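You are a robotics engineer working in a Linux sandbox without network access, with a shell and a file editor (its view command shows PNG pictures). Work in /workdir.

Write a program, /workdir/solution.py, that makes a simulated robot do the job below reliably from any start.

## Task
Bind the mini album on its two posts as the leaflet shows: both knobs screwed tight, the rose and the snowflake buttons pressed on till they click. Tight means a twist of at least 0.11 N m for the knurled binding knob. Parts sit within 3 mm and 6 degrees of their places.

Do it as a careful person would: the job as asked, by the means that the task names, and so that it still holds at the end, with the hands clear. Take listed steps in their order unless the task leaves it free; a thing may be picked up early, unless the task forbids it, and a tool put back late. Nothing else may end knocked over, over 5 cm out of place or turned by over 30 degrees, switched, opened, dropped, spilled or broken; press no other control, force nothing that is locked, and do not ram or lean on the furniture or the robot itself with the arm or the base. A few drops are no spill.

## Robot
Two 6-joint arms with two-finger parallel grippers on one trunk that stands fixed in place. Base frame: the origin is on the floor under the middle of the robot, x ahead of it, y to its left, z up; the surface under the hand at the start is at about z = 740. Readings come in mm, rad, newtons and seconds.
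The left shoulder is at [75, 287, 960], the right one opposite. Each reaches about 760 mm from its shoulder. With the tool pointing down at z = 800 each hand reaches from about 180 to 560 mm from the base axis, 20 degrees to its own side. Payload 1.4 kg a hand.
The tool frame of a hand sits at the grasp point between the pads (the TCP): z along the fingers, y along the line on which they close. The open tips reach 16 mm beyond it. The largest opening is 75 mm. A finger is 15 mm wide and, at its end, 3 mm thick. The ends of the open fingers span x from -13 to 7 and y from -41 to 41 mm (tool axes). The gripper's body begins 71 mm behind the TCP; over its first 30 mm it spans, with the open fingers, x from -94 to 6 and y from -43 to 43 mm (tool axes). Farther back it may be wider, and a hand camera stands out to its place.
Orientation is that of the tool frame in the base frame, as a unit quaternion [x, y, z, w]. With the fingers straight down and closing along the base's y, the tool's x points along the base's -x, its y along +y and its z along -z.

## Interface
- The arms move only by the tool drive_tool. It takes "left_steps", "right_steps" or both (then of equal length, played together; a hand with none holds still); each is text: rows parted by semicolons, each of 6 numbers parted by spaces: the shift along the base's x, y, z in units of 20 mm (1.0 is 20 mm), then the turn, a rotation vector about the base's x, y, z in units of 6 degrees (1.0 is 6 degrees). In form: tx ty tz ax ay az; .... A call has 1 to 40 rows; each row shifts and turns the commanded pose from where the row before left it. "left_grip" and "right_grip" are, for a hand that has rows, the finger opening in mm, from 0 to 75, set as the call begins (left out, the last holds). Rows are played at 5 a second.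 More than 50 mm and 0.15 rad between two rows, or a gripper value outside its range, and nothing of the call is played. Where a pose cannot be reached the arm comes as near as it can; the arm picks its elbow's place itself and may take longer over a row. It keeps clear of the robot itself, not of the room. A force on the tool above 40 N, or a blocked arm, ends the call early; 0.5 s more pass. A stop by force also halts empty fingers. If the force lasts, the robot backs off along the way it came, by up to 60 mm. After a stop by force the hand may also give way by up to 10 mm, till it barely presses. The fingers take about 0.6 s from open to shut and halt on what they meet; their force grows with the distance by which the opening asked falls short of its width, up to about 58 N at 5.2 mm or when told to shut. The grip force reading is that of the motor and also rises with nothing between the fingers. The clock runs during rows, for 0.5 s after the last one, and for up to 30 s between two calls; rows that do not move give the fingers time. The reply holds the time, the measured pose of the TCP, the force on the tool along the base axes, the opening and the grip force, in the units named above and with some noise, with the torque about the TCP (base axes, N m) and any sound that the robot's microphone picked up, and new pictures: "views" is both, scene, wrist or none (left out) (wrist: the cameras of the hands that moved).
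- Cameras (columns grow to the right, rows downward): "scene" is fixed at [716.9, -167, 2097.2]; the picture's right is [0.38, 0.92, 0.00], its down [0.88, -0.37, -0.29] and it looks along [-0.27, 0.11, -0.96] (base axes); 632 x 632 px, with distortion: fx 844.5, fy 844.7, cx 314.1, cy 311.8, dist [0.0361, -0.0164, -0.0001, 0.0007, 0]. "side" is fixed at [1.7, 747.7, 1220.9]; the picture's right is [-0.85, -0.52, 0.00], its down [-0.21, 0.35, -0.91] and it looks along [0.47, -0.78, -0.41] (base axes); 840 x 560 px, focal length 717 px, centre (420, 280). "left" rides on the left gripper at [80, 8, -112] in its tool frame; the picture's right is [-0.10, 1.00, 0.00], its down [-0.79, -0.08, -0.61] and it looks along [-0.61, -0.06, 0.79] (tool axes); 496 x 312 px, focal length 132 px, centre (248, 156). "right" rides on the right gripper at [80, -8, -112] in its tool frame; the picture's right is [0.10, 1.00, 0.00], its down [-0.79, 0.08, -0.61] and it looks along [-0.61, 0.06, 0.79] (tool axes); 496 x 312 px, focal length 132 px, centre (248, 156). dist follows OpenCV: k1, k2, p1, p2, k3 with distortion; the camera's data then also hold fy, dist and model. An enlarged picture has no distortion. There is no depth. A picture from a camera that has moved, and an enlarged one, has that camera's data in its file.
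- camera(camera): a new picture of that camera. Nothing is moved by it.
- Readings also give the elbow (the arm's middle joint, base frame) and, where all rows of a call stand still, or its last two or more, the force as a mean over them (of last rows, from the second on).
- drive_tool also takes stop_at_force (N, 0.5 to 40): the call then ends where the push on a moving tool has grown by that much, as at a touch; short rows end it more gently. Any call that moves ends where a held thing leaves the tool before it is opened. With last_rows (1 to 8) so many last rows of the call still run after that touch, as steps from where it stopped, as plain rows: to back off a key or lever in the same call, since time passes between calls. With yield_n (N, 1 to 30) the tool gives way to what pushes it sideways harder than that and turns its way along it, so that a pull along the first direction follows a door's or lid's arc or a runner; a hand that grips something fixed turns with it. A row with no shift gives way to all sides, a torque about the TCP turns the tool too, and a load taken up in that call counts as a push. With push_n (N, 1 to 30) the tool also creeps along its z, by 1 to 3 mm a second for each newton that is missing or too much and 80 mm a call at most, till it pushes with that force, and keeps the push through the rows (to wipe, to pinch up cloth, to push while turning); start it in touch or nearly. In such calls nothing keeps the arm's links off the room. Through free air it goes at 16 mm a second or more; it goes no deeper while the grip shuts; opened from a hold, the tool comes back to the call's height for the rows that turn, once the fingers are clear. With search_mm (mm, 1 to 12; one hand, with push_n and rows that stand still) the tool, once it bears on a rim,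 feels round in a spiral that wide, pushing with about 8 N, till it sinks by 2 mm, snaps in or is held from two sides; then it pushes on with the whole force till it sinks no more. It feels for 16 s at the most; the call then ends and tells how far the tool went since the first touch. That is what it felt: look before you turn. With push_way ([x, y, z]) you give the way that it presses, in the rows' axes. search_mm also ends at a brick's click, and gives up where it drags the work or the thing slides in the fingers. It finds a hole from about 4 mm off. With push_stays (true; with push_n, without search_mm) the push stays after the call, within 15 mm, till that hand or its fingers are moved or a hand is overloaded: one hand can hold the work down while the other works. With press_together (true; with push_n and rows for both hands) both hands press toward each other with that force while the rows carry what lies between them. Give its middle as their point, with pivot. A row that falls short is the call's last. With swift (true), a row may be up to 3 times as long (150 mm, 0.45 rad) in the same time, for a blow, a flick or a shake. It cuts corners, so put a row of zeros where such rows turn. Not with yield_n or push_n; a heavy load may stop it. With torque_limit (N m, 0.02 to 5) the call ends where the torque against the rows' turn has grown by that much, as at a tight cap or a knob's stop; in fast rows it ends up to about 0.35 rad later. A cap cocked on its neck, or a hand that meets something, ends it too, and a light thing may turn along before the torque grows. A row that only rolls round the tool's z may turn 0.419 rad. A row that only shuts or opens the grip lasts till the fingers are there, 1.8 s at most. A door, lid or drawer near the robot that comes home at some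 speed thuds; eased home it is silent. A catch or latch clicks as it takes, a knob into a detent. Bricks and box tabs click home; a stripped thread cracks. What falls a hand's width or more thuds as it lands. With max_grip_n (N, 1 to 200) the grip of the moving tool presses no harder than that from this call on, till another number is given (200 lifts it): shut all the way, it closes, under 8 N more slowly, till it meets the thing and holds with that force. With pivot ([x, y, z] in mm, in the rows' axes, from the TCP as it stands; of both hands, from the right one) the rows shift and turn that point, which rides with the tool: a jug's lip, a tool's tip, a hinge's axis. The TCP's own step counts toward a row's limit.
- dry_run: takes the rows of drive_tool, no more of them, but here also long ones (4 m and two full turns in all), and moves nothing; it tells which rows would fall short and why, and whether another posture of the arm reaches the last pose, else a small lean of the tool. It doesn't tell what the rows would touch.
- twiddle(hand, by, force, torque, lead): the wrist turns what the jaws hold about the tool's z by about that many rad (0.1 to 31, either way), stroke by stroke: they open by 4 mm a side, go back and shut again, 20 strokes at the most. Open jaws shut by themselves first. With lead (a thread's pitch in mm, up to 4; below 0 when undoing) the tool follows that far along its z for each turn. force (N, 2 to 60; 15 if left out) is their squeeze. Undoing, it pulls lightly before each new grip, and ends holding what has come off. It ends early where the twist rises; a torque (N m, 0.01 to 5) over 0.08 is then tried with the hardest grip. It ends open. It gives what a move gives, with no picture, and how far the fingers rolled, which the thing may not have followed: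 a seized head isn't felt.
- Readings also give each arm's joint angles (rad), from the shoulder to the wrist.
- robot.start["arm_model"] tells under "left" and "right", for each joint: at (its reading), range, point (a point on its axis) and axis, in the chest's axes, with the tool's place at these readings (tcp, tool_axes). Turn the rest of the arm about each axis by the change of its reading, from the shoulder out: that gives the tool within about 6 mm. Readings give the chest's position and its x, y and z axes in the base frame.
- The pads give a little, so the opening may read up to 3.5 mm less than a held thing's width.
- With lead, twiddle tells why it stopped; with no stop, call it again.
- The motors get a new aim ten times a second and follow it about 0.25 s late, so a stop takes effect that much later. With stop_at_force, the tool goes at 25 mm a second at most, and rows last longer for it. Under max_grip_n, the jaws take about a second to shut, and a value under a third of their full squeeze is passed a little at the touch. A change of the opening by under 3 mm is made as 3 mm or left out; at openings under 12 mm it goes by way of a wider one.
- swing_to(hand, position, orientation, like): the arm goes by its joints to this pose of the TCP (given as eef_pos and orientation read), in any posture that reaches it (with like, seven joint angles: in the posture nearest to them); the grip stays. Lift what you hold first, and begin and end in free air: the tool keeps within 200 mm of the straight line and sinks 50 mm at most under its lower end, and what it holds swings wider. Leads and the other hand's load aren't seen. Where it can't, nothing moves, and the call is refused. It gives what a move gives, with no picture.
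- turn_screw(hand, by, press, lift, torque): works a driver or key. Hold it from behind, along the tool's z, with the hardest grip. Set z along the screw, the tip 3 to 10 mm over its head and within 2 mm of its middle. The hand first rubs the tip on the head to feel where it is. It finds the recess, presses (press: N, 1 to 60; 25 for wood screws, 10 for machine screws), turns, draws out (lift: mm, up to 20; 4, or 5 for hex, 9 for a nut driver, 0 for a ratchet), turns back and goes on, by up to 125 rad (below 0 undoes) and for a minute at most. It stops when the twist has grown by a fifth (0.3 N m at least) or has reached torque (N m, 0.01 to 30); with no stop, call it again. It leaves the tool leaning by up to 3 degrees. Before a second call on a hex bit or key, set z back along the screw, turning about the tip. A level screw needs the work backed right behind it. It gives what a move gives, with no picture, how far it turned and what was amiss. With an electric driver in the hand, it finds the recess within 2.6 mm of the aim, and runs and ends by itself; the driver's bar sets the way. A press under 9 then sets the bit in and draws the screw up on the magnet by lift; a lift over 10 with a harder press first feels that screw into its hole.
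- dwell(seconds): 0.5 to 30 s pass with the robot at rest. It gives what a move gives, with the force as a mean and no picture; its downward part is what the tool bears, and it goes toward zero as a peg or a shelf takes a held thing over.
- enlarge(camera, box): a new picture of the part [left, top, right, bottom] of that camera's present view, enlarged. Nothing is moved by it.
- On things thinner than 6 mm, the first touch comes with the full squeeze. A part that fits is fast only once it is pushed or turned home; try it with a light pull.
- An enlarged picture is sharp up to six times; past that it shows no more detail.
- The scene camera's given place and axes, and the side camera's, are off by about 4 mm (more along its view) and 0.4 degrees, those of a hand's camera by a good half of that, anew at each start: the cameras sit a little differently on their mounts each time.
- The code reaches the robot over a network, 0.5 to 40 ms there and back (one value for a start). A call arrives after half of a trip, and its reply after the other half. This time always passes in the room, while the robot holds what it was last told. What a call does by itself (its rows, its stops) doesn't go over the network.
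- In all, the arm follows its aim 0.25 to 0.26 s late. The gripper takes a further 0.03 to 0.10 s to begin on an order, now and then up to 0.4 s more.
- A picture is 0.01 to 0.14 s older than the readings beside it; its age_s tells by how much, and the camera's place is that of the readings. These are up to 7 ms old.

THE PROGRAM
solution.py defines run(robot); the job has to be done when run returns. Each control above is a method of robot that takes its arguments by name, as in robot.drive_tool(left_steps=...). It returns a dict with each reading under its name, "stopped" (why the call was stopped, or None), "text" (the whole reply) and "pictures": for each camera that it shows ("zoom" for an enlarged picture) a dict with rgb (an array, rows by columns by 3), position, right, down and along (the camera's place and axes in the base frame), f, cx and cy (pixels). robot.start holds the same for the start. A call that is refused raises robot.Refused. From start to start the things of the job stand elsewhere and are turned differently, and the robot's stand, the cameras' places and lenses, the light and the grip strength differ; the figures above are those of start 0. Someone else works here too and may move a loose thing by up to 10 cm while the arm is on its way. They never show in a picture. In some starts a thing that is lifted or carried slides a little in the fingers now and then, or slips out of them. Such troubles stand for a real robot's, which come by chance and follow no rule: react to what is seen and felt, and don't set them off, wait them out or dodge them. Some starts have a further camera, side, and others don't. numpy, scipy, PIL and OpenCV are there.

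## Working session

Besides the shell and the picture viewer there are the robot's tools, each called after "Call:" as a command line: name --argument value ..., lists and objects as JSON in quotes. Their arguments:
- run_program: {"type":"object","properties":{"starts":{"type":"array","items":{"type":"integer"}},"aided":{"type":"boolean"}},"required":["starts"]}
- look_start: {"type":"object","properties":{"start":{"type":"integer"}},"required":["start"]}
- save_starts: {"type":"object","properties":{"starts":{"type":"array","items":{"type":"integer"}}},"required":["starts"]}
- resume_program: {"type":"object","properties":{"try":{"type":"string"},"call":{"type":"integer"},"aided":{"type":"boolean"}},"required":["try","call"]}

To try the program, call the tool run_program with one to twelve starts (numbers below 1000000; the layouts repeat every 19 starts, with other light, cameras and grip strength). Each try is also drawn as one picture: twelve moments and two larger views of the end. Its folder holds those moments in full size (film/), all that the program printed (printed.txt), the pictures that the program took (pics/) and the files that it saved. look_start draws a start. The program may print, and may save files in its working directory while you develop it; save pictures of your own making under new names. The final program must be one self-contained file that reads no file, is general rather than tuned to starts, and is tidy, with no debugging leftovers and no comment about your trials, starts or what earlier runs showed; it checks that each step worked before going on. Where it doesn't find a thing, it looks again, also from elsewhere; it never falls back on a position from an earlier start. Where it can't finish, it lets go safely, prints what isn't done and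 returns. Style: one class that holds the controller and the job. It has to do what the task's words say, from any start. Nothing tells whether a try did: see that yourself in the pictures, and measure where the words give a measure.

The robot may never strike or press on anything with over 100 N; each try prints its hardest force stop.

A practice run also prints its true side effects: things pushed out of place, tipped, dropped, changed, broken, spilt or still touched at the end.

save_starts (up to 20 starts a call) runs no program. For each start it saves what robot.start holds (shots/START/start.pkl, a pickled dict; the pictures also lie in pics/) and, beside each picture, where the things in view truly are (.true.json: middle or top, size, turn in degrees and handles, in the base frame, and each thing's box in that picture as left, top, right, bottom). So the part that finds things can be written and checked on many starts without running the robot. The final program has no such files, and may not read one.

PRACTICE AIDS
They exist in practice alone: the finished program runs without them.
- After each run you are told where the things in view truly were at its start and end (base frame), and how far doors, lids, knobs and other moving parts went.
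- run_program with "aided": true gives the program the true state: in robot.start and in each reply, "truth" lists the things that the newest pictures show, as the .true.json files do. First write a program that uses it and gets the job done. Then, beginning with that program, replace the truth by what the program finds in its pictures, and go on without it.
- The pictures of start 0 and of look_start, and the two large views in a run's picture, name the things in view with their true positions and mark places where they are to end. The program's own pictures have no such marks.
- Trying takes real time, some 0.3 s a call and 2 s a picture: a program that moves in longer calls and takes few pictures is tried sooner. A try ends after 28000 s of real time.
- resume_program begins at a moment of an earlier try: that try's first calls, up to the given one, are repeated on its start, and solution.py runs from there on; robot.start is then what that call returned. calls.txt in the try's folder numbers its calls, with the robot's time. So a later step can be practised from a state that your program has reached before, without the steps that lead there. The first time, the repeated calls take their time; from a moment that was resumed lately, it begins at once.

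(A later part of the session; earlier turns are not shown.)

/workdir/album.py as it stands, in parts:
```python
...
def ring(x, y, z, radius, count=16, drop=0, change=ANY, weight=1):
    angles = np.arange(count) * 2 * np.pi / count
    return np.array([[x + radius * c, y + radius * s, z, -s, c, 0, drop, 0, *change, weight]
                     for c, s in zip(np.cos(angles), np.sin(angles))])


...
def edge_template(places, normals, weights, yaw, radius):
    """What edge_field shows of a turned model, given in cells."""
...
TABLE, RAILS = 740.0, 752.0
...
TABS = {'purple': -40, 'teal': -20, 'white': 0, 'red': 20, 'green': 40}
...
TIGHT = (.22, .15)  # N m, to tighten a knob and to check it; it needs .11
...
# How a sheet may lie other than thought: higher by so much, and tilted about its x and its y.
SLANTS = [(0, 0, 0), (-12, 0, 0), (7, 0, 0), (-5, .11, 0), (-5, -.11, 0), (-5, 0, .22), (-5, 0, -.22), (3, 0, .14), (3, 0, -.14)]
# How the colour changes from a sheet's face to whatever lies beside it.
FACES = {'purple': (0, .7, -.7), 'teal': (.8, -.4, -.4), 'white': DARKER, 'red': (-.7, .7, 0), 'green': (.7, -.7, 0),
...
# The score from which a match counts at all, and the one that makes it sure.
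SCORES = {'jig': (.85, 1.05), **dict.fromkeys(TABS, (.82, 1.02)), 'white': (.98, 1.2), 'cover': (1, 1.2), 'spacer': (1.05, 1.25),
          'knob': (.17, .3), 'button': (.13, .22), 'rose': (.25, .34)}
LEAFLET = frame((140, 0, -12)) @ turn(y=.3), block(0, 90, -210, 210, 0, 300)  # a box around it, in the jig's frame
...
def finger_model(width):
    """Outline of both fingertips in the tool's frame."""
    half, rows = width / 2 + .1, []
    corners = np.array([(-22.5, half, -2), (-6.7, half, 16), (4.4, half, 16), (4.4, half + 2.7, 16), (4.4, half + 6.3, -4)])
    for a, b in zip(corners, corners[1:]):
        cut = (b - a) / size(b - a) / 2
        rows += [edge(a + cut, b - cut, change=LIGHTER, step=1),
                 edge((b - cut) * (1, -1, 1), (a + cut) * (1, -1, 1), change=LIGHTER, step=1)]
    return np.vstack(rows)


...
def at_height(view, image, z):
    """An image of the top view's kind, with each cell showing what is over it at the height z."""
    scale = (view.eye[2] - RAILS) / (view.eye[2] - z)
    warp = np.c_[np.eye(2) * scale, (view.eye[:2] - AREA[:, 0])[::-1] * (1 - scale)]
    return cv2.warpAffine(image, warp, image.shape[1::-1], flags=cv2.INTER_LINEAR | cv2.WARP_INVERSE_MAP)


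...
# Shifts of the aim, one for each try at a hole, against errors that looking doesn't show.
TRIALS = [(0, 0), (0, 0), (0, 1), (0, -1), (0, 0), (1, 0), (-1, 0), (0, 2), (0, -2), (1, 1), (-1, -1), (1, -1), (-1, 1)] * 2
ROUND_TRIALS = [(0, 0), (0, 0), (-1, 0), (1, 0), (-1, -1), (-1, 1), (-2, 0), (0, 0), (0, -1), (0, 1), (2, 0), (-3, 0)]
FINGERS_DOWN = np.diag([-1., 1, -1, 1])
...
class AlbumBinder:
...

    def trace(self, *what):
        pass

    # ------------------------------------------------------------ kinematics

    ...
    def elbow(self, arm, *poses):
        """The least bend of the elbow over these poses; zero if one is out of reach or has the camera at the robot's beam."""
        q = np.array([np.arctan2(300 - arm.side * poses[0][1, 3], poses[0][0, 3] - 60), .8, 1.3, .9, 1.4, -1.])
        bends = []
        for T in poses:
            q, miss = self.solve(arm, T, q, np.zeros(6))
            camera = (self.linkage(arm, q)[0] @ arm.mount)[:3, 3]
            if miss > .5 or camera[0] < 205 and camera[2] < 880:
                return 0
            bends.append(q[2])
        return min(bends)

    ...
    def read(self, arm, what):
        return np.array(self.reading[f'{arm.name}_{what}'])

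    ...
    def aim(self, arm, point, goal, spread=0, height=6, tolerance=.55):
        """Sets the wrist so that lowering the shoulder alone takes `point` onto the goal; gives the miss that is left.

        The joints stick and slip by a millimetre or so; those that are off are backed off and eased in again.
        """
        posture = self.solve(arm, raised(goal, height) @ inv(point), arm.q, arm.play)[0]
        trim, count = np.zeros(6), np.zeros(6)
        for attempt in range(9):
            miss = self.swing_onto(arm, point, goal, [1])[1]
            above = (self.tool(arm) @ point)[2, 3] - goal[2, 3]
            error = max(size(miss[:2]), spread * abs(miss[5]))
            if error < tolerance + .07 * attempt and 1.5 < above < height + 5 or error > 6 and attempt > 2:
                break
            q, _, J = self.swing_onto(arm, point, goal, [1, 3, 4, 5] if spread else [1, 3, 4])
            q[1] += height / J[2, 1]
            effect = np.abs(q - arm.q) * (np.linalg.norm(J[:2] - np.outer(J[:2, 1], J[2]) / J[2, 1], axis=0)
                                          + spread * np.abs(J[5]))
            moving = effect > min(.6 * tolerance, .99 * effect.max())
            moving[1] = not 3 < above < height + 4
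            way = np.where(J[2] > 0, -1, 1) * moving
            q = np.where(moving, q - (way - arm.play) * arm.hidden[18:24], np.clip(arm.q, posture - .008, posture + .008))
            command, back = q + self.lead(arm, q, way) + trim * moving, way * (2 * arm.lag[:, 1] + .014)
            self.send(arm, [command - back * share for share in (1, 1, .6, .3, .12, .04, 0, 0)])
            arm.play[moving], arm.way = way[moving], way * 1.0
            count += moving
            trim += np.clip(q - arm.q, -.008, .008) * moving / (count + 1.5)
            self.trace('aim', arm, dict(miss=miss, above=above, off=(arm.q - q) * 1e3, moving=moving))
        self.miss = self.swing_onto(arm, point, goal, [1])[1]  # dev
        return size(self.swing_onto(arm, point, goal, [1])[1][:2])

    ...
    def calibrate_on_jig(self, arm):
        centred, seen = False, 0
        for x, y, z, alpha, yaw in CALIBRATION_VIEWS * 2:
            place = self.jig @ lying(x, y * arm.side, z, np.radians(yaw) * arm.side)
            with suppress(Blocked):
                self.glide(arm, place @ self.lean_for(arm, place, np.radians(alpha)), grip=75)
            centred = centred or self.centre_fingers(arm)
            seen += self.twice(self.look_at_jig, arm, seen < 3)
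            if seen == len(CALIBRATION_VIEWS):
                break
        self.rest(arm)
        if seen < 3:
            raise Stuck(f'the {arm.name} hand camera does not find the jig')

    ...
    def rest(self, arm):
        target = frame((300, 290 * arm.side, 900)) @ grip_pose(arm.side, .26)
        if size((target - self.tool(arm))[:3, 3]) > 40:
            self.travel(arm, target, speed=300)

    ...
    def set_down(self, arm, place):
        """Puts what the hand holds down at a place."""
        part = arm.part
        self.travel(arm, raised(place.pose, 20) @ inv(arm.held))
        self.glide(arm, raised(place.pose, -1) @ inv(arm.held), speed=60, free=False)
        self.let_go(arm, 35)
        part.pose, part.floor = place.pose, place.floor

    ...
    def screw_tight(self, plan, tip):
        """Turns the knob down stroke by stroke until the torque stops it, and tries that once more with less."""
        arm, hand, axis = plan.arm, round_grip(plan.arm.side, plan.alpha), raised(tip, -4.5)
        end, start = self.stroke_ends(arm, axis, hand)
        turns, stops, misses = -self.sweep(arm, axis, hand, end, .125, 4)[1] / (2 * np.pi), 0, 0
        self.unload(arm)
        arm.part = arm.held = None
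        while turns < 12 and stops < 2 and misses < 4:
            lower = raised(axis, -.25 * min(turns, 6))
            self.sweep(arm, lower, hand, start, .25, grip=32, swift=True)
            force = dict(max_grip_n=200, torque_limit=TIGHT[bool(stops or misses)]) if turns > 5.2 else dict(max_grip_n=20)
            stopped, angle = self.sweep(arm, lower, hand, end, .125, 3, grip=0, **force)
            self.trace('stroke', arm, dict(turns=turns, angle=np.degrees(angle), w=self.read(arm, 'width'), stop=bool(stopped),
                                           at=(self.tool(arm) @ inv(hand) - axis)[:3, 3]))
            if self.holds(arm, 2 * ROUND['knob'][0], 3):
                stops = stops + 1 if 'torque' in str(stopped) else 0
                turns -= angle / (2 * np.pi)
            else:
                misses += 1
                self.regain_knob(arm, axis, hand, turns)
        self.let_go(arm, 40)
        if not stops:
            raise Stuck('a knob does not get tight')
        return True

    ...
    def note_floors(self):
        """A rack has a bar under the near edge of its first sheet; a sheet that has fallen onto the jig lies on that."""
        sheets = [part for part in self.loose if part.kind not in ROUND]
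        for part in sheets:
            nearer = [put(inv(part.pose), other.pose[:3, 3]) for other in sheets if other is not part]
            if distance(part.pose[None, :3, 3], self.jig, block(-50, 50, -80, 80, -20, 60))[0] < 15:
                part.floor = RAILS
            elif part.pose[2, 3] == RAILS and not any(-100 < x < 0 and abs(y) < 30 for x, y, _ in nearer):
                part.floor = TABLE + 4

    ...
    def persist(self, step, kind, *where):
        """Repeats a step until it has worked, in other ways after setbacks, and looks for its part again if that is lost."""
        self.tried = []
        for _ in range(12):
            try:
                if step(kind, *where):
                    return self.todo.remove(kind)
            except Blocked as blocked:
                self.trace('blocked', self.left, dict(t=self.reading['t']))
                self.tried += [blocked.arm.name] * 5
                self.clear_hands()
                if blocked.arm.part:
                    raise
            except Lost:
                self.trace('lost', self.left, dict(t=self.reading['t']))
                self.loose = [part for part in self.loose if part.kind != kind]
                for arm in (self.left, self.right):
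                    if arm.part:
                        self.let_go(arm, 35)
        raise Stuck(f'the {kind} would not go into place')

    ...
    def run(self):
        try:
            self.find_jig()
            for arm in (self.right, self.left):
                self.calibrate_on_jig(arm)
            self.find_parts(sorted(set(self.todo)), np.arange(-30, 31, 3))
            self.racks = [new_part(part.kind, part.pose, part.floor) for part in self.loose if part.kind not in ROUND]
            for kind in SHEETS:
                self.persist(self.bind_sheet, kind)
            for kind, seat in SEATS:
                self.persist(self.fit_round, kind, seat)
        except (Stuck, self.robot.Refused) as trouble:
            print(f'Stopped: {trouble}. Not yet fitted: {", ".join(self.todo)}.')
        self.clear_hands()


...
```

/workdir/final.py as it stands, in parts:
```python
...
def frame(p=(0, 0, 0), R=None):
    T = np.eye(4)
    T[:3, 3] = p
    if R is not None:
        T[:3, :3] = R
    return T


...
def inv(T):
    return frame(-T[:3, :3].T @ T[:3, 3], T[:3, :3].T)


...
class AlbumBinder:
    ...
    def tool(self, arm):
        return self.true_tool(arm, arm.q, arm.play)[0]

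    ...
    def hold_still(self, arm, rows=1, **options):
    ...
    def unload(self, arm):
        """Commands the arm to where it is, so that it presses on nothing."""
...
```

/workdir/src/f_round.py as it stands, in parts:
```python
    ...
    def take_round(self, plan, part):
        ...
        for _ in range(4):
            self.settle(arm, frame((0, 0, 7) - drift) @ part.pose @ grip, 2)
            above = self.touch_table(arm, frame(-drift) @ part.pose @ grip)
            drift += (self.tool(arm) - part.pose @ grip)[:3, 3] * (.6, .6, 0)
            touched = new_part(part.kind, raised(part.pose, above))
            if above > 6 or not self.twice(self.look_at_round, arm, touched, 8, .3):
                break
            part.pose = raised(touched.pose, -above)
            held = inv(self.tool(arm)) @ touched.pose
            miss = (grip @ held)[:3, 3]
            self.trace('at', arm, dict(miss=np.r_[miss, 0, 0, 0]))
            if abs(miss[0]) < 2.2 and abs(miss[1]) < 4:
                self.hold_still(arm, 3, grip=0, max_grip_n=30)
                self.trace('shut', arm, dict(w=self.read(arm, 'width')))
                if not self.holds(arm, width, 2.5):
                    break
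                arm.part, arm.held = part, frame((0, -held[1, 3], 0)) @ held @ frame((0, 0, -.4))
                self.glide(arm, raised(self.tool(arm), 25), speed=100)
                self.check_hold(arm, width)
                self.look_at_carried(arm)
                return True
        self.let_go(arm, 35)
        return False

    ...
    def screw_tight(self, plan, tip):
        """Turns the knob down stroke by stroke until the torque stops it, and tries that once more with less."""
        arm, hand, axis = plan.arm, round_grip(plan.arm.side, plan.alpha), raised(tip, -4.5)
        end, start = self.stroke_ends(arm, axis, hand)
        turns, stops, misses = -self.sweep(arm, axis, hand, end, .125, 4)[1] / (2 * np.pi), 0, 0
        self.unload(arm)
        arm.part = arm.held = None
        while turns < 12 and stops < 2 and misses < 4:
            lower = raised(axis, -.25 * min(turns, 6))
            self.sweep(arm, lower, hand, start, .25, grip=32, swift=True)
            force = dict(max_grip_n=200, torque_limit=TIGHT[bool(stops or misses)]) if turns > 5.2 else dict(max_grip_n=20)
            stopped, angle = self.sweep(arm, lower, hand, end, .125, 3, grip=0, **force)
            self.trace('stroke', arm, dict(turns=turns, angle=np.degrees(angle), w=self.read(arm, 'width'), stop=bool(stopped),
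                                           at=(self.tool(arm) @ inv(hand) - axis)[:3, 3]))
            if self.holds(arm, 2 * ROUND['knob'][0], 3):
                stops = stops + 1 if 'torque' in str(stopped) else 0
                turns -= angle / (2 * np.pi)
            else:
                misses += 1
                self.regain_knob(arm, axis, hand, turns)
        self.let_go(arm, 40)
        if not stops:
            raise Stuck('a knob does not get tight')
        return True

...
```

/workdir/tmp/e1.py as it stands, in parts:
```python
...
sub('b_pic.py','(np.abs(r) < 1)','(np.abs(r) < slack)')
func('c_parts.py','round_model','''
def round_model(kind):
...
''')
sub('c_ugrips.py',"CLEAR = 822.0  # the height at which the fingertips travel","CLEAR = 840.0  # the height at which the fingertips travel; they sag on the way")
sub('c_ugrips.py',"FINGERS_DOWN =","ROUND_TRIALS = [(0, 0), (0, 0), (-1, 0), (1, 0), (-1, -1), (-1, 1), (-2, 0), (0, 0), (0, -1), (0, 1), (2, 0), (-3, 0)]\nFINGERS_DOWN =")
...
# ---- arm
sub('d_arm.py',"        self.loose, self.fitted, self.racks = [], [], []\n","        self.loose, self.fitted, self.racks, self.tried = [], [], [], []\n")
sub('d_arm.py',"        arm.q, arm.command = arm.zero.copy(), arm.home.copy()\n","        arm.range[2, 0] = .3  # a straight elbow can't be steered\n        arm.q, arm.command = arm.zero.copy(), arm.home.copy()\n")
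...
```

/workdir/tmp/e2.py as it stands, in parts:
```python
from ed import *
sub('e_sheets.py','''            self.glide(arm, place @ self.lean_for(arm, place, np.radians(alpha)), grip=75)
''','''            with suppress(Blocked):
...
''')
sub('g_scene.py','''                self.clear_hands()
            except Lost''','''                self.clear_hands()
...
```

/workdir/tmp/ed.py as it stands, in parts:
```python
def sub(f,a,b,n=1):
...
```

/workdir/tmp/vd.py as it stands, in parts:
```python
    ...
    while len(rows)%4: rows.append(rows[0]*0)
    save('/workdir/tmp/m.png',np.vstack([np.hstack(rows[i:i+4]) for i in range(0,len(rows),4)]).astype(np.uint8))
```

```bash
cd /workdir && cp -r src tmp/src_ctx10 && python - <<'E'
import sys; sys.path.insert(0,'/workdir/tmp')
from ed import *
sub('src/f_round.py',"""            held = inv(self.tool(arm)) @ touched.pose
            miss = (grip @ held)[:3, 3]
""","""            miss = (grip @ inv(self.tool(arm)) @ touched.pose)[:3, 3]
""")
sub('src/f_round.py',"""                self.hold_still(arm, 3, grip=0, max_grip_n=30)
""","""                self.unload(arm)
                self.hold_still(arm, 3, grip=0, max_grip_n=30)
""")
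sub('src/f_round.py',"""                arm.part, arm.held = part, frame((0, -held[1, 3], 0)) @ held @ frame((0, 0, -.4))
""","""                held = inv(self.tool(arm)) @ touched.pose
                arm.part, arm.held = part, frame((0, -held[1, 3], 0)) @ held
""")
E
cat tmp/ed.py; python build.py; awk 'length>120{print FILENAME":"FNR": "length}' final.py; python -m pycodestyle --version; python -m pyflakes --version; cat src/a_geom.py src/b_pic.py src/c_top.py
```

```text
def sub(f,a,b,n=1):
    p='/workdir/src/'+f; s=open(p).read()
    assert s.count(a)==n,(f,s.count(a),a[:60]); open(p,'w').write(s.replace(a,b))
def func(f,name,new):
    """replace a whole def (method or function) by name"""
    import re
    p='/workdir/src/'+f; s=open(p).read()
    m=re.search(r'^( *)def '+name+r'\(.*?(?=^\1(?:def |@|# -----|class )|^(?:def |class |# -----)|\Z)',s,re.S|re.M)
    assert m,name
    tail=m[0][len(m[0].rstrip('\n')):]
    open(p,'w').write(s[:m.start()]+new.strip('\n')+tail+s[m.end():])
final.py:328: 129
final.py:340: 129
final.py:402: 124
final.py:440: 127
final.py:441: 123
final.py:465: 122
final.py:493: 124
final.py:643: 126
final.py:802: 122
final.py:1417: 123
final.py:1556: 121
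final.py:1577: 125
"""Binds the post-bound mini album: pages and spacers, cover, knobs, buttons and rose."""
from contextlib import suppress
from itertools import product
from types import SimpleNamespace

import cv2
import numpy as np
from scipy.spatial.transform import Rotation

# ---------------------------------------------------------------- rigid motions (mm, rad)


def rot(v):
    return cv2.Rodrigues(np.array(v, float))[0]


def rotvec(R):
    return Rotation.from_matrix(R).as_rotvec()


def frame(p=(0, 0, 0), R=None):
    T = np.eye(4)
    T[:3, 3] = p
    if R is not None:
        T[:3, :3] = R
    return T


def turn(x=0.0, y=0.0, z=0.0):
    return frame(R=rot([x, y, z]))


def inv(T):
    return frame(-T[:3, :3].T @ T[:3, 3], T[:3, :3].T)


def put(T, points):
    return np.asarray(points, float) @ T[:3, :3].T + T[:3, 3]


def twist(x):
    return frame(x[:3], rot(x[3:]))


def untwist(T):
    return np.r_[T[:3, 3], rotvec(T[:3, :3])]


def gap(A, B):
    """Shift and turn, in the outer axes, that take pose A to pose B."""
    return np.r_[B[:3, 3] - A[:3, 3], rotvec(B[:3, :3] @ A[:3, :3].T)]


def moved(T, x):
    return frame(T[:3, 3] + x[:3], rot(x[3:]) @ T[:3, :3])


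def raised(T, height):
    return frame((0, 0, height)) @ T


def heading(T):
    return np.arctan2(T[1, 0] - T[0, 1], T[0, 0] + T[1, 1])


def lying(x, y, z, yaw=0.0):
    return frame((x, y, z), rot([0, 0, yaw]))


def tilt(T):
    return np.arccos(np.clip(T[2, 2], -1, 1))


def skew(v):
    return np.array([[0, -v[2], v[1]], [v[2], 0, -v[0]], [-v[1], v[0], 0]])


def size(v):
    return float(np.linalg.norm(v))


# ---------------------------------------------------------------- pictures


def camera_pose(pic):
    axes = np.column_stack([pic['right'], pic['down'], pic['along']])
    return frame(pic['position'], Rotation.from_matrix(axes).as_matrix())


def pixels(pic, points):
    """Where points given in the camera's frame lie in the picture's array."""
    depth = np.maximum(points[..., 2], 1e-3)
    x, y = points[..., 0] / depth, points[..., 1] / depth
    if pic.get('dist') is not None:
        k1, k2, p1, p2, k3 = pic['dist']
        r = np.minimum(x * x + y * y, 1.5)
        g = 1 + k1 * r + k2 * r * r + k3 * r ** 3
        x, y = x * g + 2 * p1 * x * y + p2 * (r + 2 * x * x), y * g + p1 * (r + 2 * y * y) + 2 * p2 * x * y
    return np.stack([pic['cx'] - .5 + pic['f'] * x, pic['cy'] - .5 + pic.get('fy', pic['f']) * y], -1)


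def sample(image, uv):
    uv = uv.astype(np.float32)
    return cv2.remap(image, uv[..., 0], uv[..., 1], cv2.INTER_LINEAR, borderMode=cv2.BORDER_REPLICATE)


def in_picture(pic, uv, border=0):
    rows, cols = pic['rgb'].shape[:2]
    return ((uv > border) & (uv < np.array([cols, rows]) - 1 - border)).all(-1)


def shade(pic, solids, grow=2):
    """Mask of what convex solids (corner points in the camera's frame) hide."""
    mask = np.zeros(pic['rgb'].shape[:2], np.uint8)
    for corners in solids:
        front, back = corners[corners[:, 2] > 15][:, None], corners[corners[:, 2] <= 15]
        cuts = front + (back - front) * (front[..., 2:] - 15) / (front[..., 2:] - back[:, 2:])
        if len(front):
            uv = np.rint(pixels(pic, np.vstack([front[:, 0], *cuts]))).astype(np.int32)
            cv2.fillConvexPoly(mask, cv2.convexHull(uv), 255)
    return cv2.dilate(mask, np.ones((2 * grow + 1,) * 2, np.uint8))


def block(x0, x1, y0, y1, z0, z1):
    return np.array([(x, y, z) for x in (x0, x1) for y in (y0, y1) for z in (z0, z1)], float)


def distance(points, T, box):
    """How far points are outside a box (its corners, in the frame T); below zero inside."""
    local = put(inv(T), points)
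    beyond = np.maximum(box.min(0) - local, local - box.max(0))
    return np.linalg.norm(np.maximum(beyond, 0), axis=1) + np.minimum(beyond.max(1), 0)


def warmth(rgb):
    """High for gold, low for blue, whatever the brightness."""
    return np.log((rgb[..., 0] + np.float32(12)) / (rgb[..., 2] + np.float32(12)))


def patchiness(image, radius):
    """By how much a disc of this radius stands out from most of the ring around it."""
    inner = cv2.GaussianBlur(image, (0, 0), radius / 2.5)
    soft = cv2.GaussianBlur(image, (0, 0), radius / 5)
    around = [cv2.warpAffine(soft, np.array([[1, 0, x], [0, 1, y]]), image.shape[::-1], borderMode=cv2.BORDER_REPLICATE)
              for x, y in ring(0, 0, 0, 1.7 * radius, 12)[:, :2]]
    return inner - np.sort(around, axis=0)[9]


# ---------------------------------------------------------------- edge models
# A model has one row for each point on an edge: its place (3), its tangent (3; the outside is to the right),
# how far the outline drops where the side faces the camera, a signed radius for the flank of an upright
# rod, the change of colour outwards (3; zeros stand for any change) and a weight.

ANY, LIGHTER, DARKER = (0, 0, 0), (.33, .33, .33), (-.33, -.33, -.33)
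BLUER, YELLOWER = (-.7, 0, .7), (.7, 0, -.7)


def edge(a, b, drop=0, change=ANY, weight=1, step=2.5):
    a, b = np.array(a, float), np.array(b, float)
    count = max(2, int(size(b - a) / step))
    places = a + np.outer((np.arange(count) + .5) / count, b - a)
    return np.array([[*p, *(b - a) / size(b - a), drop, 0, *change, weight] for p in places])


def chain(corners, z, cut=1, **how):
    """Edges along a counter-clockwise line of corners, leaving out `cut` at each corner."""
    corners = np.array([(x, y, z) for x, y in corners], float)
    cuts = [cut * (b - a) / size(b - a) for a, b in zip(corners, corners[1:])]
    return np.vstack([edge(a + c, b - c, **how) for a, b, c in zip(corners, corners[1:], cuts)])


def rectangle(x0, x1, y0, y1, z, **how):
    return chain([(x0, y0), (x1, y0), (x1, y1), (x0, y1), (x0, y0)], z, **how)


def ring(x, y, z, radius, count=16, drop=0, change=ANY, weight=1):
    angles = np.arange(count) * 2 * np.pi / count
    return np.array([[x + radius * c, y + radius * s, z, -s, c, 0, drop, 0, *change, weight]
                     for c, s in zip(np.cos(angles), np.sin(angles))])


def rod(x, y, z0, z1, radius, change=ANY, weight=1, step=2):
    return np.array([[x, y, z, 0, 0, 1, 0, side * radius, *change, weight]
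                     for z in np.arange(z0, z1, step) for side in (1, -1)]).reshape(-1, 12)


def contour(model, eye):
    """Places, outward normals and tangents of a model's edges as seen from `eye`."""
    places, tangents, flank = model[:, :3].copy(), model[:, 3:6], model[:, 7] != 0
    sight = eye - places
    normals = np.where(flank[:, None], np.cross(tangents, sight) * model[:, 7:8], np.cross(tangents, (0, 0, 1)))
    normals /= np.linalg.norm(normals, axis=1)[:, None]
    places[:, 2] -= model[:, 6] * ((sight * normals).sum(1) > 0)
    return places + normals * np.abs(model[:, 7:8]), normals, tangents


def outline(pic, model, T):
    places, normals, tangents = contour(model, inv(T)[:3, 3])
    uv = pixels(pic, put(T, places))
    t = pixels(pic, put(T, places + .1 * tangents)) - uv
    t /= np.linalg.norm(t, axis=1)[:, None] + 1e-12
    n = np.c_[t[:, 1], -t[:, 0]]
    n *= np.sign(((pixels(pic, put(T, places + .1 * normals)) - uv) * n).sum(1))[:, None]
    return places, uv, n, t


def edges_near(image, model, uv, n, t, reach):
    """Offsets and strengths of the picture's edges along each model point's normal."""
    s = np.arange(-reach - 2, reach + 2.01, .5)
    line = uv[:, None] + s[None, :, None] * n[:, None]
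    profile = sum(sample(image, line + k * t[:, None]) for k in (-1, 0, 1)) / 3
    slope = (profile[:, 4:] - profile[:, :-4]) / 2
    change = model[:, 8:11]
    m = np.where(change.any(1)[:, None], np.einsum('nsc,nc->ns', slope, change), np.linalg.norm(slope, axis=2) / 1.7)
    before, here, after = m[:, :-2], m[:, 1:-1], m[:, 2:]
    peak = (here >= before) & (here > after) & (here > 2)
    offsets = s[3:-3] + .25 * (before - after) / np.minimum(before - 2 * here + after, -1e-6)
    return offsets, np.where(peak, here, 0)


def fit_edges(pic, model, T, prior=None, reaches=(8, 5, 3, 2, 2), hidden=None, mean=None, slack=1):
    """Refines the pose T (in the camera's frame) of an edge model; `prior` is the information on `mean`."""
    image = cv2.GaussianBlur(pic['rgb'].astype(np.float32), (0, 0), .6)
    prior = np.diag([1e-3] * 3 + [10] * 3) if prior is None else prior
    mean, each = T if mean is None else mean, np.arange(len(model))
    for reach in reaches:
        places, uv, n, t = outline(pic, model, T)
        offsets, strength = edges_near(image, model, uv, n, t, reach)
        visible = in_picture(pic, uv, 3)
        if hidden is not None:
            visible &= sample(hidden, uv[:, None])[:, 0] == 0
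        J = np.stack([((pixels(pic, put(T @ twist(e * h), places)) - uv) * n).sum(1) / h
                      for e, h in zip(np.eye(6), [.01] * 3 + [1e-4] * 3)], 1)
        scale, x, x0 = max(.45, reach / 4), np.zeros(6), untwist(inv(T) @ mean)
        for _ in range(6):
            d = offsets - (J @ x)[:, None]
            best = np.argmax(np.sqrt(strength) / (1 + (d / (2 * scale)) ** 2), 1)
            r, m = d[each, best], strength[each, best]
            w = visible * model[:, 11] * m / (m + 6) / (1 + (r / scale) ** 2) ** 2 / (2 * scale) ** 2
            info = (J.T * w) @ J
            x = x + np.linalg.solve(info + prior, (J.T * w) @ r + prior @ (x0 - x))
        T = T @ twist(x)
    good = visible & (m > 0) & (np.abs(r) < slack)
    return SimpleNamespace(T=T, info=info, share=good.sum() / max(visible.sum(), 1), score=float(w.sum()),
                           uv=uv, n=n, r=r, J=J, visible=visible, good=good)


def best_fit(pic, model, T, shifts, **how):
    """The best of several fits that start from T shifted in its own axes."""
    return max((fit_edges(pic, model, T @ frame(shift), **how) for shift in shifts),
               key=lambda fit: fit.score * fit.share)


def rectify(pic, T, half, step):
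    """Picture places of a square grid in the plane z = 0 of T (in the camera's frame)."""
    x, y = np.meshgrid(*[np.arange(-half, half + 1e-6, step)] * 2, indexing='ij')
    return pixels(pic, put(T, np.stack([x, y, 0 * x], -1)))


def edge_field(image, visible=1):
    """The direction of a picture's edges, as vectors at twice their angle that are about one long on a clear edge."""
    image = cv2.GaussianBlur(image, (0, 0), .8)
    gx, gy = cv2.Sobel(image, -1, 0, 1) / 8, cv2.Sobel(image, -1, 1, 0) / 8
    field = np.dstack([(gx * gx - gy * gy).sum(2), 2 * (gx * gy).sum(2)])
    field *= (visible / ((gx * gx + gy * gy).sum(2) + 60))[..., None]
    return cv2.GaussianBlur(field, (0, 0), .8)


def flattened(model, eye, z):
    """The places and normals of a model's edges as they seem from `eye` to lie at the height z, and their weights."""
    model = model[model[:, 7] == 0]
    places, normals, _ = contour(model, eye)
    return eye + (places - eye) * ((z - eye[2]) / (places[:, 2] - eye[2]))[:, None], normals, model[:, 11]


def edge_template(places, normals, weights, yaw, radius):
    """What edge_field shows of a turned model, given in cells."""
    cells = np.rint((places @ rot([0, 0, yaw]).T)[:, :2] + radius).astype(int)
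    angle = 2 * (np.arctan2(normals[:, 1], normals[:, 0]) + yaw)
    template = np.zeros((2 * radius + 1,) * 2 + (2,), np.float32)
    np.add.at(template, tuple(cells.T), np.c_[np.cos(angle), np.sin(angle)] * weights[:, None] / weights.sum())
    return template


def search_edges(pic, model, T, z, span, yaws, step=1.0, hidden=None):
    """Best match of a model shifted by up to `span` and turned by `yaws` in its own level plane."""
    places, normals, weights = flattened(model, inv(T)[:3, 3], z)
    radius, span = int(np.linalg.norm(places[:, :2], axis=1).max() / step) + 3, int(np.ceil(span / step))
    uv = rectify(pic, T @ frame((0, 0, z)), (radius + span) * step, step)
    visible = in_picture(pic, uv)
    if hidden is not None:
        visible &= sample(hidden, uv) == 0
    field, best = edge_field(sample(pic['rgb'].astype(np.float32), uv), visible), (-9, T)
    for yaw in yaws:
        score = cv2.matchTemplate(field, edge_template(places / step, normals, weights, yaw, radius), cv2.TM_CCORR)
        i, j = np.unravel_index(score.argmax(), score.shape)
        if score[i, j] > best[0]:
            best = (score[i, j], T @ lying((i - span) * step, (j - span) * step, 0, yaw))
    return best


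def peaks(score, apart, count):
    """The cells of the highest scores that lie at least so far apart."""
    score, cells = score.astype(np.float32), []
    for _ in range(count):
        cells.append(np.unravel_index(score.argmax(), score.shape))
        cv2.circle(score, tuple(map(int, cells[-1][::-1])), apart, -9, -1)
    return cells
# ---------------------------------------------------------------- finding things in the top view


def new_view(rgb, eye):
    """A top view, with its edges and its colours against the table's."""
    table = np.median(rgb[120:380, 200:760][rgb[120:380, 200:760].any(2)], 0)
    tint = np.log((cv2.GaussianBlur(rgb, (0, 0), .7) + 12) / (table + 12)).astype(np.float32)
    tint[..., ::2] -= tint[..., 1:2]
    return SimpleNamespace(rgb=rgb, eye=eye, tint=tint[..., (0, 2, 1)], edges=edge_field(rgb))


def at_height(view, image, z):
    """An image of the top view's kind, with each cell showing what is over it at the height z."""
    scale = (view.eye[2] - RAILS) / (view.eye[2] - z)
    warp = np.c_[np.eye(2) * scale, (view.eye[:2] - AREA[:, 0])[::-1] * (1 - scale)]
    return cv2.warpAffine(image, warp, image.shape[1::-1], flags=cv2.INTER_LINEAR | cv2.WARP_INVERSE_MAP)


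def find_flat(view, kind, yaws, count):
    """The scores and places of the best matches for the jig or a kind of sheet, told by outline and colour."""
    model = jig_model() if kind == 'jig' else sheet_model(kind)
    spread = (.07, .07, .13) if kind == 'white' else (.16, .16, .25)
    likeness = np.exp(-(((view.tint - TINTS[kind]) / spread) ** 2).sum(2) / 2).astype(np.float32)
    radius = int(np.linalg.norm(model[:, :2], axis=1).max()) + (25 if kind == 'jig' else 9)
    field = np.pad(at_height(view, np.dstack([view.edges, likeness]), RAILS + 2), ((radius, radius), (radius, radius), (0, 0)))
    grid, half = np.mgrid[-radius:radius + 1, -radius:radius + 1], {'jig': (30, 57), 'spacer': (8, 55)}.get(kind, (25, 55))
    score, best = np.zeros((2, *likeness.shape), np.float32)
    for yaw in yaws:
        x, y = np.einsum('ji,jmn->imn', rot([0, 0, yaw])[:2, :2], grid)
        beyond = np.maximum(np.abs(x) - half[0], np.abs(y) - half[1])
        face, around = (beyond < -1) & ((x > 7) | (np.abs(y) > 46) | (kind not in TABS)), (beyond > 2) & (beyond < 8)
        edges = flattened(model, put(inv(lying(*AREA.mean(1), RAILS, yaw)), view.eye), 2)
        template = np.dstack([edge_template(*edges, yaw, radius),
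                              face / face.sum() - around / around.sum()]).astype(np.float32)
        match = cv2.matchTemplate(field, template, cv2.TM_CCORR)
        best[match > score], score = yaw, np.maximum(score, match)
    return [(score[cell], lying(*AREA[:, 0] + cell, RAILS, best[cell])) for cell in peaks(score, 30, count)]


def find_round(view, kind, count):
    """The same for a kind of round part, told by its rims, its colour and the bare ground around it."""
    radius, height = ROUND[kind]
    bare = np.float32((np.abs(view.tint) < (.09, .1, .7)).all(2) & (np.linalg.norm(view.edges, axis=2) < .3))
    reach = np.hypot(*np.mgrid[-26:27, -26:27]) - radius
    around = ((reach > 4) & (reach < 12)).astype(np.float32)
    alone = np.minimum(cv2.filter2D(at_height(view, bare, TABLE + height / 2), -1, around / around.sum()) * 1.6, 1)
    arcs = 0
    for z, r in RIMS[kind]:
        field = np.pad(at_height(view, view.edges, TABLE + z), ((13, 13), (13, 13), (0, 0)))
        arcs += np.array([cv2.matchTemplate(field, edge_template(arc[:, :3], arc[:, :3], arc[:, 11], 0, 13), cv2.TM_CCORR)
                              for arc in np.split(ring(0, 0, 0, r, 48), 6)])
    rim = np.maximum(arcs / len(RIMS[kind]), 0).prod(0) ** (1 / 6)
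    tint = cv2.GaussianBlur(at_height(view, view.tint, TABLE + height * .6), (0, 0), radius / 2)
    hue = np.linalg.norm((tint - TINTS[kind]) / SPREADS[kind], axis=2)
    score = rim * np.exp(-hue ** 4) * alone
    DEBUG.update(rim=rim, tint=tint, alone=alone)  # dev
    return [(score[cell], frame((*AREA[:, 0] + cell, TABLE))) for cell in peaks(score, 25, count)]


def best_apart(matches, count):
    """The best of these scored places, leaving out those that stand for the same thing as a better one."""
    kept = []
    for score, T in sorted(matches, key=lambda match: -match[0]):
        kept += [(score, T)] * all(size((T - other)[:2, 3]) > 28 for _, other in kept)
    return kept[:count]

Traceback (most recent call last):
  File "<stdin>", line 3, in <module>
  File "/workdir/tmp/ed.py", line 2, in sub
    p='/workdir/src/'+f; s=open(p).read()
                           ~~~~^^^
FileNotFoundError: [Errno 2] No such file or directory: '/workdir/src/src/f_round.py'
python3.13: No module named pycodestyle
python3.13: No module named pyflakes
```

```bash
cd /workdir && python - <<'E'
import sys; sys.path.insert(0,'/workdir/tmp')
from ed import *
f='f_round.py'
sub(f,"""            held = inv(self.tool(arm)) @ touched.pose
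            miss = (grip @ held)[:3, 3]
""","""            miss = (grip @ inv(self.tool(arm)) @ touched.pose)[:3, 3]
""")
sub(f,"""                self.hold_still(arm, 3, grip=0, max_grip_n=30)
""","""                self.unload(arm)
                self.hold_still(arm, 3, grip=0, max_grip_n=30)
""")
sub(f,"""                arm.part, arm.held = part, frame((0, -held[1, 3], 0)) @ held @ frame((0, 0, -.4))
""","""                held = inv(self.tool(arm)) @ touched.pose
                arm.part, arm.held = part, frame((0, -held[1, 3], 0)) @ held
""")
sub(f,"""            force = dict(max_grip_n=200, torque_limit=TIGHT[bool(stops or misses)]) if turns > 5.2 else dict(max_grip_n=20)
""","""            force = dict(max_grip_n=20)
            if turns > 5.2:
                force = dict(max_grip_n=200, torque_limit=TIGHT[bool(stops or misses)])
""")
f='c_top.py'
sub(f,"""    field = np.pad(at_height(view, np.dstack([view.edges, likeness]), RAILS + 2), ((radius, radius), (radius, radius), (0, 0)))
    grid, half = np.mgrid[-radius:radius + 1, -radius:radius + 1], {'jig': (30, 57), 'spacer': (8, 55)}.get(kind, (25, 55))
""","""    field = np.pad(at_height(view, np.dstack([view.edges, likeness]), RAILS + 2), [(radius, radius)] * 2 + [(0, 0)])
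    grid = np.mgrid[-radius:radius + 1, -radius:radius + 1]
    half = {'jig': (30, 57), 'spacer': (8, 55)}.get(kind, (25, 55))
""")
sub(f,"""        face, around = (beyond < -1) & ((x > 7) | (np.abs(y) > 46) | (kind not in TABS)), (beyond > 2) & (beyond < 8)
""","""        face = (beyond < -1) & ((x > 7) | (np.abs(y) > 46) | (kind not in TABS))
        around = (beyond > 2) & (beyond < 8)
""")
sub(f,"""        arcs += np.array([cv2.matchTemplate(field, edge_template(arc[:, :3], arc[:, :3], arc[:, 11], 0, 13), cv2.TM_CCORR)
                              for arc in np.split(ring(0, 0, 0, r, 48), 6)])
""","""        templates = [edge_template(a[:, :3], a[:, :3], a[:, 11], 0, 13) for a in np.split(ring(0, 0, 0, r, 48), 6)]
        arcs += np.array([cv2.matchTemplate(field, template, cv2.TM_CCORR) for template in templates])
""")
f='c_parts.py'
sub(f,"""SLANTS = [(0, 0, 0), (-12, 0, 0), (7, 0, 0), (-5, .11, 0), (-5, -.11, 0), (-5, 0, .22), (-5, 0, -.22), (3, 0, .14), (3, 0, -.14)]""",
"""SLANTS = [(0, 0, 0), (-12, 0, 0), (7, 0, 0), (-5, .11, 0), (-5, -.11, 0), (-5, 0, .22), (-5, 0, -.22),
          (3, 0, .14), (3, 0, -.14)]""")
sub(f,"""SCORES = {'jig': (.85, 1.05), **dict.fromkeys(TABS, (.82, 1.02)), 'white': (.98, 1.2), 'cover': (1, 1.2), 'spacer': (1.05, 1.25),
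          'knob': (.17, .3), 'button': (.13, .22), 'rose': (.25, .34)}""",
"""SCORES = {'jig': (.85, 1.05), **dict.fromkeys(TABS, (.82, 1.02)), 'white': (.98, 1.2), 'cover': (1, 1.2),
          'spacer': (1.05, 1.25), 'knob': (.17, .3), 'button': (.13, .22), 'rose': (.25, .34)}""")
sub(f,"""    corners = np.array([(-22.5, half, -2), (-6.7, half, 16), (4.4, half, 16), (4.4, half + 2.7, 16), (4.4, half + 6.3, -4)])
""","""    corners = np.array([(-22.5, 0, -2), (-6.7, 0, 16), (4.4, 0, 16), (4.4, 2.7, 16), (4.4, 6.3, -4)]) + (0, half, 0)
""")
f='c_ugrips.py'
sub(f,"""ROUND_TRIALS = [(0, 0), (0, 0), (-1, 0), (1, 0), (-1, -1), (-1, 1), (-2, 0), (0, 0), (0, -1), (0, 1), (2, 0), (-3, 0)]""",
"""ROUND_TRIALS = [(0, 0), (0, 0), (-1, 0), (1, 0), (-1, -1), (-1, 1), (-2, 0), (0, 0), (0, -1), (0, 1), (2, 0), (-3, 0)]""")
sub(f,"""TRIALS = [(0, 0), (0, 0), (0, 1), (0, -1), (0, 0), (1, 0), (-1, 0), (0, 2), (0, -2), (1, 1), (-1, -1), (1, -1), (-1, 1)] * 2""",
"""TRIALS = [(0, 0), (0, 0), (0, 1), (0, -1), (0, 0), (1, 0), (-1, 0), (0, 2), (0, -2),
          (1, 1), (-1, -1), (1, -1), (-1, 1)] * 2""")
f='d_arm.py'
sub(f,'''"""The least bend of the elbow over these poses; zero if one is out of reach or has the camera at the robot's beam."""''',
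'''"""The least bend of the elbow over these poses; zero if one is out of reach or has the camera at the trunk."""''')
sub(f,"""            q = np.where(moving, q - (way - arm.play) * arm.hidden[18:24], np.clip(arm.q, posture - .008, posture + .008))
""","""            still = np.clip(arm.q, posture - .008, posture + .008)
            q = np.where(moving, q - (way - arm.play) * arm.hidden[18:24], still)
""")
f='g_scene.py'
sub(f,'''"""A rack has a bar under the near edge of its first sheet; a sheet that has fallen onto the jig lies on that."""''',
'''"""A rack has a bar under the near edge of its first sheet; a sheet fallen onto the jig lies on that."""''')
sub(f,'''"""Repeats a step until it has worked, in other ways after setbacks, and looks for its part again if that is lost."""''',
'''"""Repeats a step until it has worked, in other ways after setbacks; a part that is lost is looked for anew."""''')
sub(f,"""        except (Stuck, self.robot.Refused) as trouble:""","""        except (Stuck, self.robot.Refused, np.linalg.LinAlgError) as trouble:""")
sub(f,"""            with suppress(Blocked):
                if arm.part:
                    self.set_down(arm, arm.part)""","""            with suppress(Blocked, self.robot.Refused):
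                if arm.part:
                    self.set_down(arm, arm.part)""")
sub('e_sheets.py',"""        self.rest(arm)
        if seen < 3:""","""        with suppress(Blocked):
            self.rest(arm)
        if seen < 3:""")
E
cat > build.py <<'E'
import glob,re
s=''.join(open(f).read().rstrip('\n')+'\n\n' for f in sorted(glob.glob('/workdir/src/*.py')))
def tidy(t):
    t=re.sub(r'\n{2,}(?=(def |class |# -{20}))','\n\n\n',t)
    t=re.sub(r'(?m)^(# -{20}.*)\n{3,}(?=def |class )',r'\1\n\n\n',t)
    t=re.sub(r'\n{3,}(?=    )','\n\n',t)
    return re.sub(r'\n{4,}','\n\n\n',t).rstrip('\n')+'\n'
open('/workdir/album.py','w').write(tidy(s))
out=[];depth=0
for l in s.split('\n'):
    if depth or l.strip().startswith('self.trace(') or l.rstrip().endswith('# dev'):
        depth+=l.count('(')-l.count(')'); continue
    out.append(l)
t='\n'.join(out).replace("    def trace(self, *what):\n        pass\n\n","")
open('/workdir/final.py','w').write(tidy(t))
E
python build.py; awk 'length>120{print FILENAME":"FNR": "length": "$0}' final.py; wc -l final.py; python -c "import final"; grep -n -B3 -A3 '^# ----\|^    # ----' final.py | head -150
```

```text
1630 final.py
8-from scipy.spatial.transform import Rotation
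9-
10-
11:# ---------------------------------------------------------------- rigid motions (mm, rad)
12-
13-
14-def rot(v):
--
80-    return float(np.linalg.norm(v))
81-
82-
83:# ---------------------------------------------------------------- pictures
84-
85-
86-def camera_pose(pic):
--
147-    return inner - np.sort(around, axis=0)[9]
148-
149-
150:# ---------------------------------------------------------------- edge models
151-# A model has one row for each point on an edge: its place (3), its tangent (3; the outside is to the right),
152-# how far the outline drops where the side faces the camera, a signed radius for the flank of an upright
153-# rod, the change of colour outwards (3; zeros stand for any change) and a weight.
--
309-    return cells
310-
311-
312:# ---------------------------------------------------------------- the things of the job
313-# Each part's frame has its origin under its middle, x towards the bound edge and y along it.
314-
315-TABLE, RAILS = 740.0, 752.0
--
417-FINGER_CORNER = np.array([4.4, 0, 16])
418-
419-
420:# ---------------------------------------------------------------- finding things in the top view
421-
422-
423-def new_view(rgb, eye):
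--
485-    return kept[:count]
486-
487-
488:# ---------------------------------------------------------------- the arms
489-
490-JOINTS = [0, 1, 3, 4, 5, 6]
491-FRICTION = np.array([6, 14, 11, 11, 8, 8]) / 1000
--
584-        self.todo = SHEETS + [kind for kind, _ in SEATS]
585-        self.loose, self.fitted, self.racks, self.tried, self.missed = [], [], [], [], []
586-
587:    # ------------------------------------------------------------ kinematics
588-
589-    def new_arm(self, name, side):
590-        start = self.robot.start
--
676-    def read_pose(self, arm):
677-        return frame(self.read(arm, 'eef_pos'), Rotation.from_quat(self.read(arm, 'orientation')).as_matrix())
678-
679:    # ------------------------------------------------------------ motion
680-
681-    def send(self, arm, commands, grip=None, **options):
682-        """Plays commanded motor angles, five a second; None stands still."""
--
821-        self.send(arm, [q + self.lead(arm, q, arm.way) for q in steps])
822-        return (self.tool(arm) @ point)[2, 3] - goal[2, 3]
823-
824:    # ------------------------------------------------------------ looking with a hand camera
825-
826-    def zoom(self, arm, points, margin=8):
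827-        """Enlarged picture of the hand camera around points given in its frame."""
--
1040-        """A cost for trying again what hasn't worked at this step."""
1041-        return self.tried.count(arm.name) + 2 * self.tried.count((arm.name, alpha))
1042-
1043:    # ------------------------------------------------------------ pages, spacers and cover
1044-
1045-    def plan_sheet_grip(self, arm, part, onto=None):
1046-        """The most upright grip that reaches the sheet, and the posts or another place, with the elbow well bent."""
--
1216-        self.loose = [other for other in self.loose if other is not part]
1217-        return True
1218-
1219:    # ------------------------------------------------------------ knobs, buttons and rose
1220-
1221-    def surroundings(self, skip):
1222-        """Boxes around the jig, the album, the racks and the round parts."""
--
1489-        self.fitted.append(part)
1490-        return True
1491-
1492:    # ------------------------------------------------------------ looking over the table
1493-
1494-    def stand_aside(self, arm, place):
1495-        """Swings the hand out of the scene camera's view of the table."""
--
1580-            raise Stuck(f'no {kind} is to be seen')
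1581-        return parts
1582-
1583:    # ------------------------------------------------------------ the job
1584-
1585-    def persist(self, step, kind, *where):
1586-        """Repeats a step until it has worked, in other ways after setbacks; a part that is lost is looked for anew."""
```

```bash
cd /workdir && cp final.py solution.py && cp final.py tmp/final_v1.py
```

```text
(no output)
```

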